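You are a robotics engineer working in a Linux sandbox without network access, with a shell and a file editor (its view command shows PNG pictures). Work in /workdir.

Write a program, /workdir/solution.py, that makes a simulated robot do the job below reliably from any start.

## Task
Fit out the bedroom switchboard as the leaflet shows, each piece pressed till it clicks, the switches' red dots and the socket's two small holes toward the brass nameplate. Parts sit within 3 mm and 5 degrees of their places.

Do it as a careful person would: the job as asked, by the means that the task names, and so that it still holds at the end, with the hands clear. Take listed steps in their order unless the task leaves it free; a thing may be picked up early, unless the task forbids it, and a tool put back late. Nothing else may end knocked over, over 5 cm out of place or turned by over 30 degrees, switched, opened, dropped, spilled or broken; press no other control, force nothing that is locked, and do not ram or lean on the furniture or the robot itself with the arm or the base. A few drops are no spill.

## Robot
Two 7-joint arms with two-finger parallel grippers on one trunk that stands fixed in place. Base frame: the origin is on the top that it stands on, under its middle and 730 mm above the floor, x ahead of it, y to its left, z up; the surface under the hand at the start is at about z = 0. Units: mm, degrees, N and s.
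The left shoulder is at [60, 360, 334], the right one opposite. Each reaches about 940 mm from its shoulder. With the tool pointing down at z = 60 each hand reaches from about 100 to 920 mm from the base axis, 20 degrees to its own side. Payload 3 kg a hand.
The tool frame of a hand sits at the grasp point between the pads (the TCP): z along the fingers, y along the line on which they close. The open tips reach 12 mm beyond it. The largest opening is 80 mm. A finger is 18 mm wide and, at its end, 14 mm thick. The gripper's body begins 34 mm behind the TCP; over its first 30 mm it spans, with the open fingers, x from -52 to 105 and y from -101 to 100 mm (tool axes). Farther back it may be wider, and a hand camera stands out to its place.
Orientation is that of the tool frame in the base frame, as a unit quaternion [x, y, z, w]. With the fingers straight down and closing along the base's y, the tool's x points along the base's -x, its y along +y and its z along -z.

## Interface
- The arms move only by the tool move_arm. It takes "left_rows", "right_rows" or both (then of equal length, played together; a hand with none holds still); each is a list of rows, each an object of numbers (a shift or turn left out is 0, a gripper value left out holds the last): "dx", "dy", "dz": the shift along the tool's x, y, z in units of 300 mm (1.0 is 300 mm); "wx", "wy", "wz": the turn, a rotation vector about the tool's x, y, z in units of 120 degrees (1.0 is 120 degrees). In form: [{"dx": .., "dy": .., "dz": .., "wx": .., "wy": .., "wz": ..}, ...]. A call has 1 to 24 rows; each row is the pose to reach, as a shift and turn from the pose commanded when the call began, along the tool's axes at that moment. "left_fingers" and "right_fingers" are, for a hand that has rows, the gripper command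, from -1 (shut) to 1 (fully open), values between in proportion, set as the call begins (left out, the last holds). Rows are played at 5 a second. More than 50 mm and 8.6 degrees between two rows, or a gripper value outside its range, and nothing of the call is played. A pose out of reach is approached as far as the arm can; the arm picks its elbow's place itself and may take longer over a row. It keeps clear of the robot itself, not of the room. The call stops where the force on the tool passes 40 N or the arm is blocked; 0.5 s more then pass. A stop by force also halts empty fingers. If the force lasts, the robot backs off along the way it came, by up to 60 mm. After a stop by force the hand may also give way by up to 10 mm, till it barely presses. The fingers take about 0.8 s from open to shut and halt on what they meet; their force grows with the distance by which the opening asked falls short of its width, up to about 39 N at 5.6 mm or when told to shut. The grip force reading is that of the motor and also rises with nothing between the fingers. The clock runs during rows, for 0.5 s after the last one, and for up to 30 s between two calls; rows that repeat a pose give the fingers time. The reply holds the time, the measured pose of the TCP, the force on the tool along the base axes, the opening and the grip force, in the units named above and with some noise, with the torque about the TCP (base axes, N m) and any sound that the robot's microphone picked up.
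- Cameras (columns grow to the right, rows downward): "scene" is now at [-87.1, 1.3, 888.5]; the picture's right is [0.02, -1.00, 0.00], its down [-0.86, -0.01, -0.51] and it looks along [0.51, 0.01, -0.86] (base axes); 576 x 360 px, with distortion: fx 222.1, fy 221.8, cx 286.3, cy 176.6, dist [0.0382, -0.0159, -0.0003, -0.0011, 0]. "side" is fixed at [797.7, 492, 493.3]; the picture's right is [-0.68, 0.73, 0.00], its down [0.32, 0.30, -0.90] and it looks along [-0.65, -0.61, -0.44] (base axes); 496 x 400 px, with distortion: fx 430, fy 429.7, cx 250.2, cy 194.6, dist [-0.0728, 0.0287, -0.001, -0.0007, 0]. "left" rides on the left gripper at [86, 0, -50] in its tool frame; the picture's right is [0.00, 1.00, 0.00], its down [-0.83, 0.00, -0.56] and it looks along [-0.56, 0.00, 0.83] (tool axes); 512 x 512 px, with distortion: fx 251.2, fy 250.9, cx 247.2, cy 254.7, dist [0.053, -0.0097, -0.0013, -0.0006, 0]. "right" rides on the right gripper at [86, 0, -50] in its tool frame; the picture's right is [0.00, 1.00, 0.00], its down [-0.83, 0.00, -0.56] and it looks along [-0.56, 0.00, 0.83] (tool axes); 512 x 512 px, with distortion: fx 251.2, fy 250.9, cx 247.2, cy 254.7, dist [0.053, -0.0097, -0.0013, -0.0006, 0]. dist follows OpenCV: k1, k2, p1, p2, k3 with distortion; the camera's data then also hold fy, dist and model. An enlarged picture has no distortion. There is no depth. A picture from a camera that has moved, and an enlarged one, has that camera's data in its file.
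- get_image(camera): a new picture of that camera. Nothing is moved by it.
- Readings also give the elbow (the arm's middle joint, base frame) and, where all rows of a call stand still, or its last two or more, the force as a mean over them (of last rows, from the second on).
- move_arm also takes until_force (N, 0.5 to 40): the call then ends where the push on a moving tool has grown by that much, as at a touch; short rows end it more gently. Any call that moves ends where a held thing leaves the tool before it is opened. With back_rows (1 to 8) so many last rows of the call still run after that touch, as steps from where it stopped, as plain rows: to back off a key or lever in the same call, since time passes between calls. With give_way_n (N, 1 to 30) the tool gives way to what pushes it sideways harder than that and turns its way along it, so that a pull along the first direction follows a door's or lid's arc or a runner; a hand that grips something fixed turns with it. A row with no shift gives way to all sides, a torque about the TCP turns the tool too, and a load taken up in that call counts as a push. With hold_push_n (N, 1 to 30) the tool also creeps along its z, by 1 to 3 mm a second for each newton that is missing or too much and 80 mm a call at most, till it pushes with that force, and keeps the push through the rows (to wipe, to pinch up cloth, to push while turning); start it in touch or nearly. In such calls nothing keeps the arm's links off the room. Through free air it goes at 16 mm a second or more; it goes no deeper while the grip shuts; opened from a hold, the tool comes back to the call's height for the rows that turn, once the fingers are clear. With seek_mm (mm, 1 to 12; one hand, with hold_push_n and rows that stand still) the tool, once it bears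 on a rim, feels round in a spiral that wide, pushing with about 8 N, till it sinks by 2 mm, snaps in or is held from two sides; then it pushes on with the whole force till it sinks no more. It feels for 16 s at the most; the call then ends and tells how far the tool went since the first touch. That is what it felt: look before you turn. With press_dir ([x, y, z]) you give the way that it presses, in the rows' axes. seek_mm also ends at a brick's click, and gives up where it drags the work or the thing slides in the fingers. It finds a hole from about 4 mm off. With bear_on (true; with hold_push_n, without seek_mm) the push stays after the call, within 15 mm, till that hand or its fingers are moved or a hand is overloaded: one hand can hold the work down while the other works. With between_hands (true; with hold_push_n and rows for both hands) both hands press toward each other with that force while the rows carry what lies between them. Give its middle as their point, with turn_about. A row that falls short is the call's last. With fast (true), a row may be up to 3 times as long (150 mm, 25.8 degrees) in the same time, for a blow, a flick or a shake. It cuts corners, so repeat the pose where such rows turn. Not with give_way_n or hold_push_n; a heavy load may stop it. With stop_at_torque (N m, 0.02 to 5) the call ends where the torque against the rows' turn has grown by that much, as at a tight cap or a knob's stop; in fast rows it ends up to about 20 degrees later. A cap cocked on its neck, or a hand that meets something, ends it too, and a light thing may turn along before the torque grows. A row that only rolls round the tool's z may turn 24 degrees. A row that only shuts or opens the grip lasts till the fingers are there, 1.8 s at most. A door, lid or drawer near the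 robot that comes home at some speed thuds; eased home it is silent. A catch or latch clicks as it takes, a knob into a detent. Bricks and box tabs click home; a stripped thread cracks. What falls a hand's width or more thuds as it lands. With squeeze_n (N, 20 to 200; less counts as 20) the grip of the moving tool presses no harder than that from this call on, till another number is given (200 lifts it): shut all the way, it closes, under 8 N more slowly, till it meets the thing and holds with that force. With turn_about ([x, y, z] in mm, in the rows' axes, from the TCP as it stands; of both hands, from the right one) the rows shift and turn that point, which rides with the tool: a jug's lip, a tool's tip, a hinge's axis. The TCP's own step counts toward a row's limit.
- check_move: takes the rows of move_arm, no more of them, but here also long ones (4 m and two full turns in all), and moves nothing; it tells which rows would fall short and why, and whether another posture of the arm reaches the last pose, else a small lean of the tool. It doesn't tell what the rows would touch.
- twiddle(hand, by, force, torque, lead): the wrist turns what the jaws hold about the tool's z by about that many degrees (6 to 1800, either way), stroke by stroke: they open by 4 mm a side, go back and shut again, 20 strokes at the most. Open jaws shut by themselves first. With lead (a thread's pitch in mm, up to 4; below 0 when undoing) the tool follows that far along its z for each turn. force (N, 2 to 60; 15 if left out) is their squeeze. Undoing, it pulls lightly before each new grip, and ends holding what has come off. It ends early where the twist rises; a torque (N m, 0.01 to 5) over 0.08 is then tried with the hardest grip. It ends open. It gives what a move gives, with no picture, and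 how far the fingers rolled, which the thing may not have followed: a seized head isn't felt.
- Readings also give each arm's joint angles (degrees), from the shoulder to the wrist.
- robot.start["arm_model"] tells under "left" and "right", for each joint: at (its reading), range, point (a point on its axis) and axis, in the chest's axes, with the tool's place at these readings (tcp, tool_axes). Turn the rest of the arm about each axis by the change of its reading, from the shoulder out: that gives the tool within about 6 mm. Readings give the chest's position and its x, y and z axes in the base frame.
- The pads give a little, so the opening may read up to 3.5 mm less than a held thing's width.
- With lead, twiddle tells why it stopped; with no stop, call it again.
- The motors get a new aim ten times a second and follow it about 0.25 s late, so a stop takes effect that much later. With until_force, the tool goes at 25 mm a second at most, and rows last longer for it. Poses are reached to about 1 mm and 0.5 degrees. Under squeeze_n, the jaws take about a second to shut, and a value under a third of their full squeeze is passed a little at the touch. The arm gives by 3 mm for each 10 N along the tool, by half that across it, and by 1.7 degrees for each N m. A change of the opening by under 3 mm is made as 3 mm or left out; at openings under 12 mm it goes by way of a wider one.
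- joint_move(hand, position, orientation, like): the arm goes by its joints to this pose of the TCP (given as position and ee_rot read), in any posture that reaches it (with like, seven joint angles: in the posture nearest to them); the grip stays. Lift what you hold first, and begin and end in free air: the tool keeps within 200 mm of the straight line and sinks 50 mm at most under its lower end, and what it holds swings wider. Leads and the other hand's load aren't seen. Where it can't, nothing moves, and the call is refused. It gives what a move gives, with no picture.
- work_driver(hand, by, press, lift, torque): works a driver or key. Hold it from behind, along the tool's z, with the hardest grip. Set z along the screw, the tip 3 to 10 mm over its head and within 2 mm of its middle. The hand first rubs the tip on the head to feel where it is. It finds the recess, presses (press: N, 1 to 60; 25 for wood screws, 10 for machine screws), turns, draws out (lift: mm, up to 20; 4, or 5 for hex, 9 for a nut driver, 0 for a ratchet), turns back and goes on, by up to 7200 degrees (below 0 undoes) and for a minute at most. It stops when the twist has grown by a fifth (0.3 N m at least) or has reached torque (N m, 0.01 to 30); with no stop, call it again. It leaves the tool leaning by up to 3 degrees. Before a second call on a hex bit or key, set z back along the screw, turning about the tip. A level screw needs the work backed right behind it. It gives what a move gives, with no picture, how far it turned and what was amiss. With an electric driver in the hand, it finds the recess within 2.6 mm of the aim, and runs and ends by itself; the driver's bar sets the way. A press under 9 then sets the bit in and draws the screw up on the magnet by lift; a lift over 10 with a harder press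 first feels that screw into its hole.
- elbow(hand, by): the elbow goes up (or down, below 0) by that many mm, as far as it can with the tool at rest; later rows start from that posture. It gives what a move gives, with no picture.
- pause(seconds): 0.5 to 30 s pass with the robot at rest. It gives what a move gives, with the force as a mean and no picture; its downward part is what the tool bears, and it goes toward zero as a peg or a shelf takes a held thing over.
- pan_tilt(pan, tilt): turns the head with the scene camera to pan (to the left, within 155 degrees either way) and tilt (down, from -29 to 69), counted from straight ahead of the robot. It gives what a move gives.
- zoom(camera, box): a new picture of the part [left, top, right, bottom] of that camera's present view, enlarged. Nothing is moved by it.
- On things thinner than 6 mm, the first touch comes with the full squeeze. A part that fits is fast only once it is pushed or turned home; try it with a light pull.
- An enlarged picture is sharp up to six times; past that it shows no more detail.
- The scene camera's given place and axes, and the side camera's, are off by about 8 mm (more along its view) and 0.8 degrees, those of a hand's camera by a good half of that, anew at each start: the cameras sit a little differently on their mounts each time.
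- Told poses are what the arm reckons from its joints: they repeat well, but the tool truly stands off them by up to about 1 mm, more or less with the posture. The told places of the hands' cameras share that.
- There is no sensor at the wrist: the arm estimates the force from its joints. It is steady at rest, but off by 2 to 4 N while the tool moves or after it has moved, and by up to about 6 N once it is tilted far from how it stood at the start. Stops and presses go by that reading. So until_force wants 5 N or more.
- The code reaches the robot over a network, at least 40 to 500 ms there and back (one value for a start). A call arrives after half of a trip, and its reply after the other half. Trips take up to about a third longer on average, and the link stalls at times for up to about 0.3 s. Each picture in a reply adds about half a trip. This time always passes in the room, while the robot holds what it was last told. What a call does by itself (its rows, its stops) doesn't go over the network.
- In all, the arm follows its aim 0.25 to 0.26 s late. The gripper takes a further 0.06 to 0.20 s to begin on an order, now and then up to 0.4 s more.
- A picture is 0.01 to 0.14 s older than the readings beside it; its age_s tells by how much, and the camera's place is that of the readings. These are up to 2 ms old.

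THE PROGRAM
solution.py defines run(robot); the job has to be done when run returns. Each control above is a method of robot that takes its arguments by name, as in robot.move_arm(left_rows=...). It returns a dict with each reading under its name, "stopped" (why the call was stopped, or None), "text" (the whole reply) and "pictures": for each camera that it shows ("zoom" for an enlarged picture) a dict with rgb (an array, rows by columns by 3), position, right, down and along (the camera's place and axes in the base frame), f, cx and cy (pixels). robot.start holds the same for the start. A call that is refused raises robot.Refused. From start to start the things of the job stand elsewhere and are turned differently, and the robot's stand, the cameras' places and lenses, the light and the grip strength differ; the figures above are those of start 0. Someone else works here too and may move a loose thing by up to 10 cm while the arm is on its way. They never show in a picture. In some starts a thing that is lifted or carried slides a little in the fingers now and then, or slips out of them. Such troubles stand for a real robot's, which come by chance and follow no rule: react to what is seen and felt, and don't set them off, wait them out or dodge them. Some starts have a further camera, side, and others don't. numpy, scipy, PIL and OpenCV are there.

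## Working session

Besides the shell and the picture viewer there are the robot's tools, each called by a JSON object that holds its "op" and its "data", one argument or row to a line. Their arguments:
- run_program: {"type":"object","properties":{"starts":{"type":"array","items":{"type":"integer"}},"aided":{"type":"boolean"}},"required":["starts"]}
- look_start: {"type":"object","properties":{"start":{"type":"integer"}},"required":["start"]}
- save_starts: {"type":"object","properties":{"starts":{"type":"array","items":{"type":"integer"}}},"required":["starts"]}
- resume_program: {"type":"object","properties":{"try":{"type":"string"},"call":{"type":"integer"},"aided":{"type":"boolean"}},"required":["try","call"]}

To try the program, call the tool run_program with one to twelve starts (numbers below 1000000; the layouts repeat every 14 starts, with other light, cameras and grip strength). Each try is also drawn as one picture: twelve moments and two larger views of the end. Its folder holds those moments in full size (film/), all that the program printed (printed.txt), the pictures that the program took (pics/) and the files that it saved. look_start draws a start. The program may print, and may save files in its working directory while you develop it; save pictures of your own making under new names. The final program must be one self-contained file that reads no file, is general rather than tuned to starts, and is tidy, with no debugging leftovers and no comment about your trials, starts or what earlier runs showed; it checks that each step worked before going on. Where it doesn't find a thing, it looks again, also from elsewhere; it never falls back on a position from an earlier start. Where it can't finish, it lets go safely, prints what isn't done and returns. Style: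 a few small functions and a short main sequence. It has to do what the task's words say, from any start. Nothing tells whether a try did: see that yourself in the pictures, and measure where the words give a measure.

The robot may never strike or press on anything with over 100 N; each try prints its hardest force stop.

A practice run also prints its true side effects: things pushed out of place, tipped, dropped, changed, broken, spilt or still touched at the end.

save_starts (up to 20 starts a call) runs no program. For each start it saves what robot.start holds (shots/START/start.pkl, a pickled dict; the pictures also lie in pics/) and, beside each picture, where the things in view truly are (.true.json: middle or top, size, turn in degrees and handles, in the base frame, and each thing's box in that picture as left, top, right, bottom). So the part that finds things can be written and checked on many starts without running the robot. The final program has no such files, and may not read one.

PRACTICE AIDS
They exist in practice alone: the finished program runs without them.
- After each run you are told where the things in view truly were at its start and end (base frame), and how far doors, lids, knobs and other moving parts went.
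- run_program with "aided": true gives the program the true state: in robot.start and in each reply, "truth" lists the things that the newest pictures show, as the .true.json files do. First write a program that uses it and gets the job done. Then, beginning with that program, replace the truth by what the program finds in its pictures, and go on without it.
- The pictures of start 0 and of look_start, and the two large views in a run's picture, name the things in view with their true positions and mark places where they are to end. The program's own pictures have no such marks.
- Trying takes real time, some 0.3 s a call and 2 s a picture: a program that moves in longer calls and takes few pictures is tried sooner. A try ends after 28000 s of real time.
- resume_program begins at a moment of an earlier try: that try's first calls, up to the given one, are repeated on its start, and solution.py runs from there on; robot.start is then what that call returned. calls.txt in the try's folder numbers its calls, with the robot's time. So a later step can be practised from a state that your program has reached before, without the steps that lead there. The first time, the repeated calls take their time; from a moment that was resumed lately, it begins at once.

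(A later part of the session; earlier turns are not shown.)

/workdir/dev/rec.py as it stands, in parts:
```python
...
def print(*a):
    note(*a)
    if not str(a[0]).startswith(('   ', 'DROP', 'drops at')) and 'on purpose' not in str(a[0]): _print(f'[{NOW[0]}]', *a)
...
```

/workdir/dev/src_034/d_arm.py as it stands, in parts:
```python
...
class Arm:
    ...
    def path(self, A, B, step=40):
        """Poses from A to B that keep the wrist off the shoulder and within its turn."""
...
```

```bash
cd /workdir && python3 - <<'E'
import numpy as np
# board, indicator, bell, socket, regulator, switch(46), switch(0), switch(-69), frame, knob, light : x y z yaw
R={116:"202 -71 26 -91;204 21 50 -91;202 -94 50 -91;203 -36 48 -91;201 -151 53 89;202 -117 51 -91;203 -71 51 -91;204 -2 51 -91;202 -71 57 89;201 -151 73 57;194 -36 83 89",
117:"208 -89 26 -90;208 3 50 -90;208 -112 50 -90;208 -55 48 -90;208 -170 53 90;208 -135 51 -90;208 -89 51 -90;208 -20 51 -90;208 -89 57 90;208 -170 73 22;199 -54 83 90",
118:"217 -128 26 -80;202 -37 50 -80;221 -151 50 -80;211 -94 48 -80;231 -207 53 100;225 -173 51 -80;217 -128 51 -80;206 -60 51 -80;217 -128 57 -81;231 -207 73 16;203 -95 83 -80",
119:"209 -87 26 -82;195 4 50 -82;212 -110 50 98;204 -53 48 -82;220 -167 53 98;216 -133 51 -82;208 -87 51 -82;199 -19 51 -81;209 -87 57 -82;220 -167 73 32;195 -54 84 98",
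120:"214 -74 26 -89;213 18 50 -89;214 -97 50 91;213 -40 48 -89;215 -155 53 91;215 -120 51 -89;214 -74 51 -89;213 -5 51 -89;214 -74 57 91;215 -155 73 16;205 -39 83 91",
121:"201 -74 26 -93;207 17 50 -93;200 -97 50 87;203 -40 48 -93;197 -155 53 87;199 -120 51 -93;202 -75 51 -93;206 -6 51 -93;201 -74 57 87;197 -155 73 53;194 -39 83 87",
122:"216 -18 26 -91;218 74 50 -91;216 -41 50 -91;217 16 48 -91;214 -99 53 -91;215 -64 51 -91;216 -18 51 -91;218 51 51 -91;216 -18 57 89;214 -99 73 171;208 17 84 89",
123:"211 -69 26 -92;215 23 50 -92;211 -92 51 -92;213 -35 48 -92;209 -150 53 -92;210 -115 51 -92;212 -69 51 -92;214 0 51 -92;211 -69 57 88;209 -150 73 67;203 -34 83 88",
124:"219 19 26 -95;227 111 50 -95;217 -4 50 -95;222 54 48 -95;211 -61 53 -95;214 -27 51 -95;219 19 51 -95;225 88 51 -95;219 19 57 85;211 -61 73 169;213 54 84 -95",
125:"216 21 26 -101;233 111 50 79;212 -2 50 -101;222 55 48 -101;200 -58 53 -101;207 -24 51 -101;216 21 51 -101;229 88 51 -101;216 21 57 79;200 -58 73 170;214 56 83 79",
126:"211 -84 26 -91;213 8 50 -90;211 -107 50 -91;212 -50 48 -91;210 -165 53 89;211 -130 51 -91;211 -84 52 -90;212 -15 51 -91;211 -84 57 89;210 -165 73 60;202 -49 83 89",
127:"208 20 26 -103;228 109 50 77;203 -3 50 -103;216 53 48 -103;190 -59 53 -103;198 -25 52 -103;208 20 51 -103;224 87 51 -103;208 20 57 77;190 -59 73 178;207 55 83 77"}
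W=np.array([(-92,0,49.6),(23,0,49.8),(-34.5,0,48),(80.5,0,53),(46,0,50.7),(0,0,50.7),(-69,0,50.7),(0,0,56.5),(80.5,0,72.5),(-34.5,-9,82.5)])
per=np.array([180,180,360,180,360,360,360,180,1,180])
for s,t in R.items():
    A=np.array([r.split() for r in t.split(';')],float); b=A[0]; a=np.radians(b[3]); d=A[1:,:2]-b[:2]
    P=np.c_[d@[np.cos(a),np.sin(a)],d@[-np.sin(a),np.cos(a)],A[1:,2]]
    print(s,'worst mm %.1f'%np.linalg.norm(P-W,axis=1).max(),'worst deg %.0f'%abs((A[1:,3]-b[3]+per/2)%per-per/2).max())
E
python3 - <<'E'
import cv2,glob,numpy as np,os
ims=[]
for d in sorted(glob.glob('/workdir/runs/034_*')):
    f=sorted(glob.glob(d+'/pics/*zoom.png'),key=lambda p:int(os.path.basename(p).split('_')[0]))[-1]
    x=cv2.resize(cv2.imread(f),(380,380),interpolation=cv2.INTER_AREA); cv2.putText(x,d[-3:],(4,20),0,.7,(0,255,255),2); ims.append(x)
cv2.imwrite('/tmp/last.png',np.vstack([np.hstack(ims[i:i+4]) for i in range(0,12,4)]))
E
```

```text
116 worst mm 1.0 worst deg 0
117 worst mm 0.7 worst deg 0
118 worst mm 1.2 worst deg 1
119 worst mm 1.5 worst deg 1
120 worst mm 1.0 worst deg 0
121 worst mm 1.7 worst deg 0
122 worst mm 1.6 worst deg 0
123 worst mm 1.4 worst deg 0
124 worst mm 1.5 worst deg 0
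125 worst mm 0.8 worst deg 0
126 worst mm 1.3 worst deg 1
127 worst mm 1.4 worst deg 0
```

View /tmp/last.png

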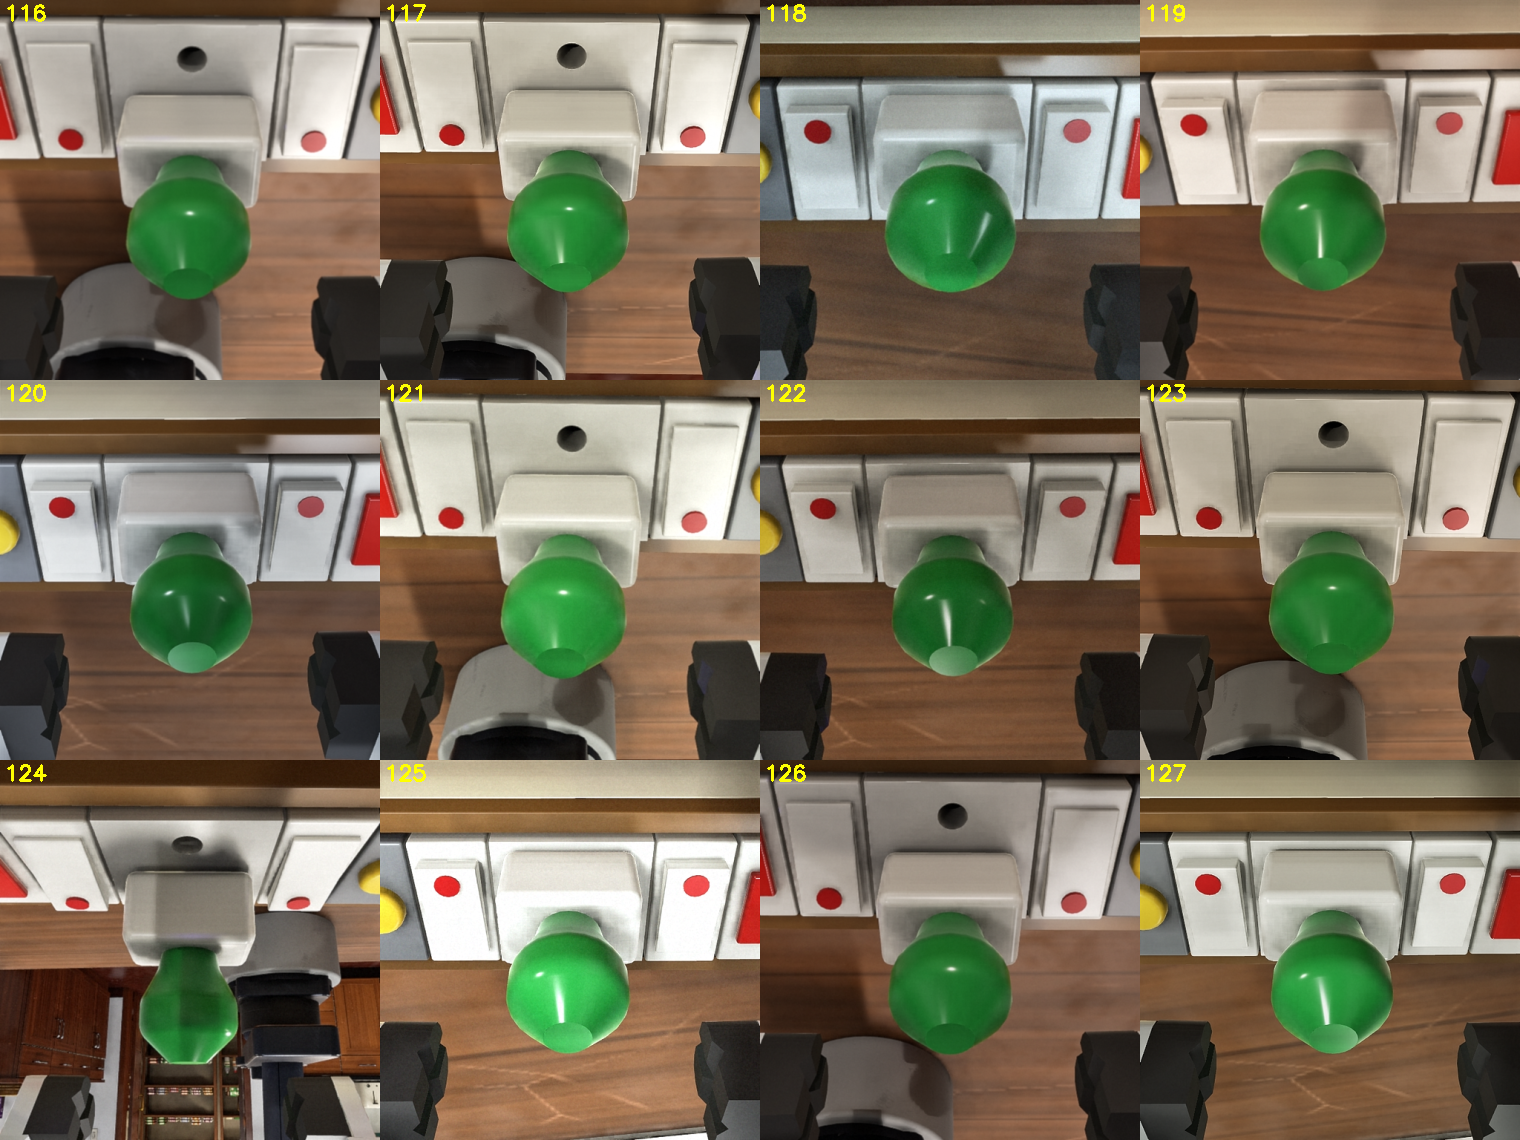

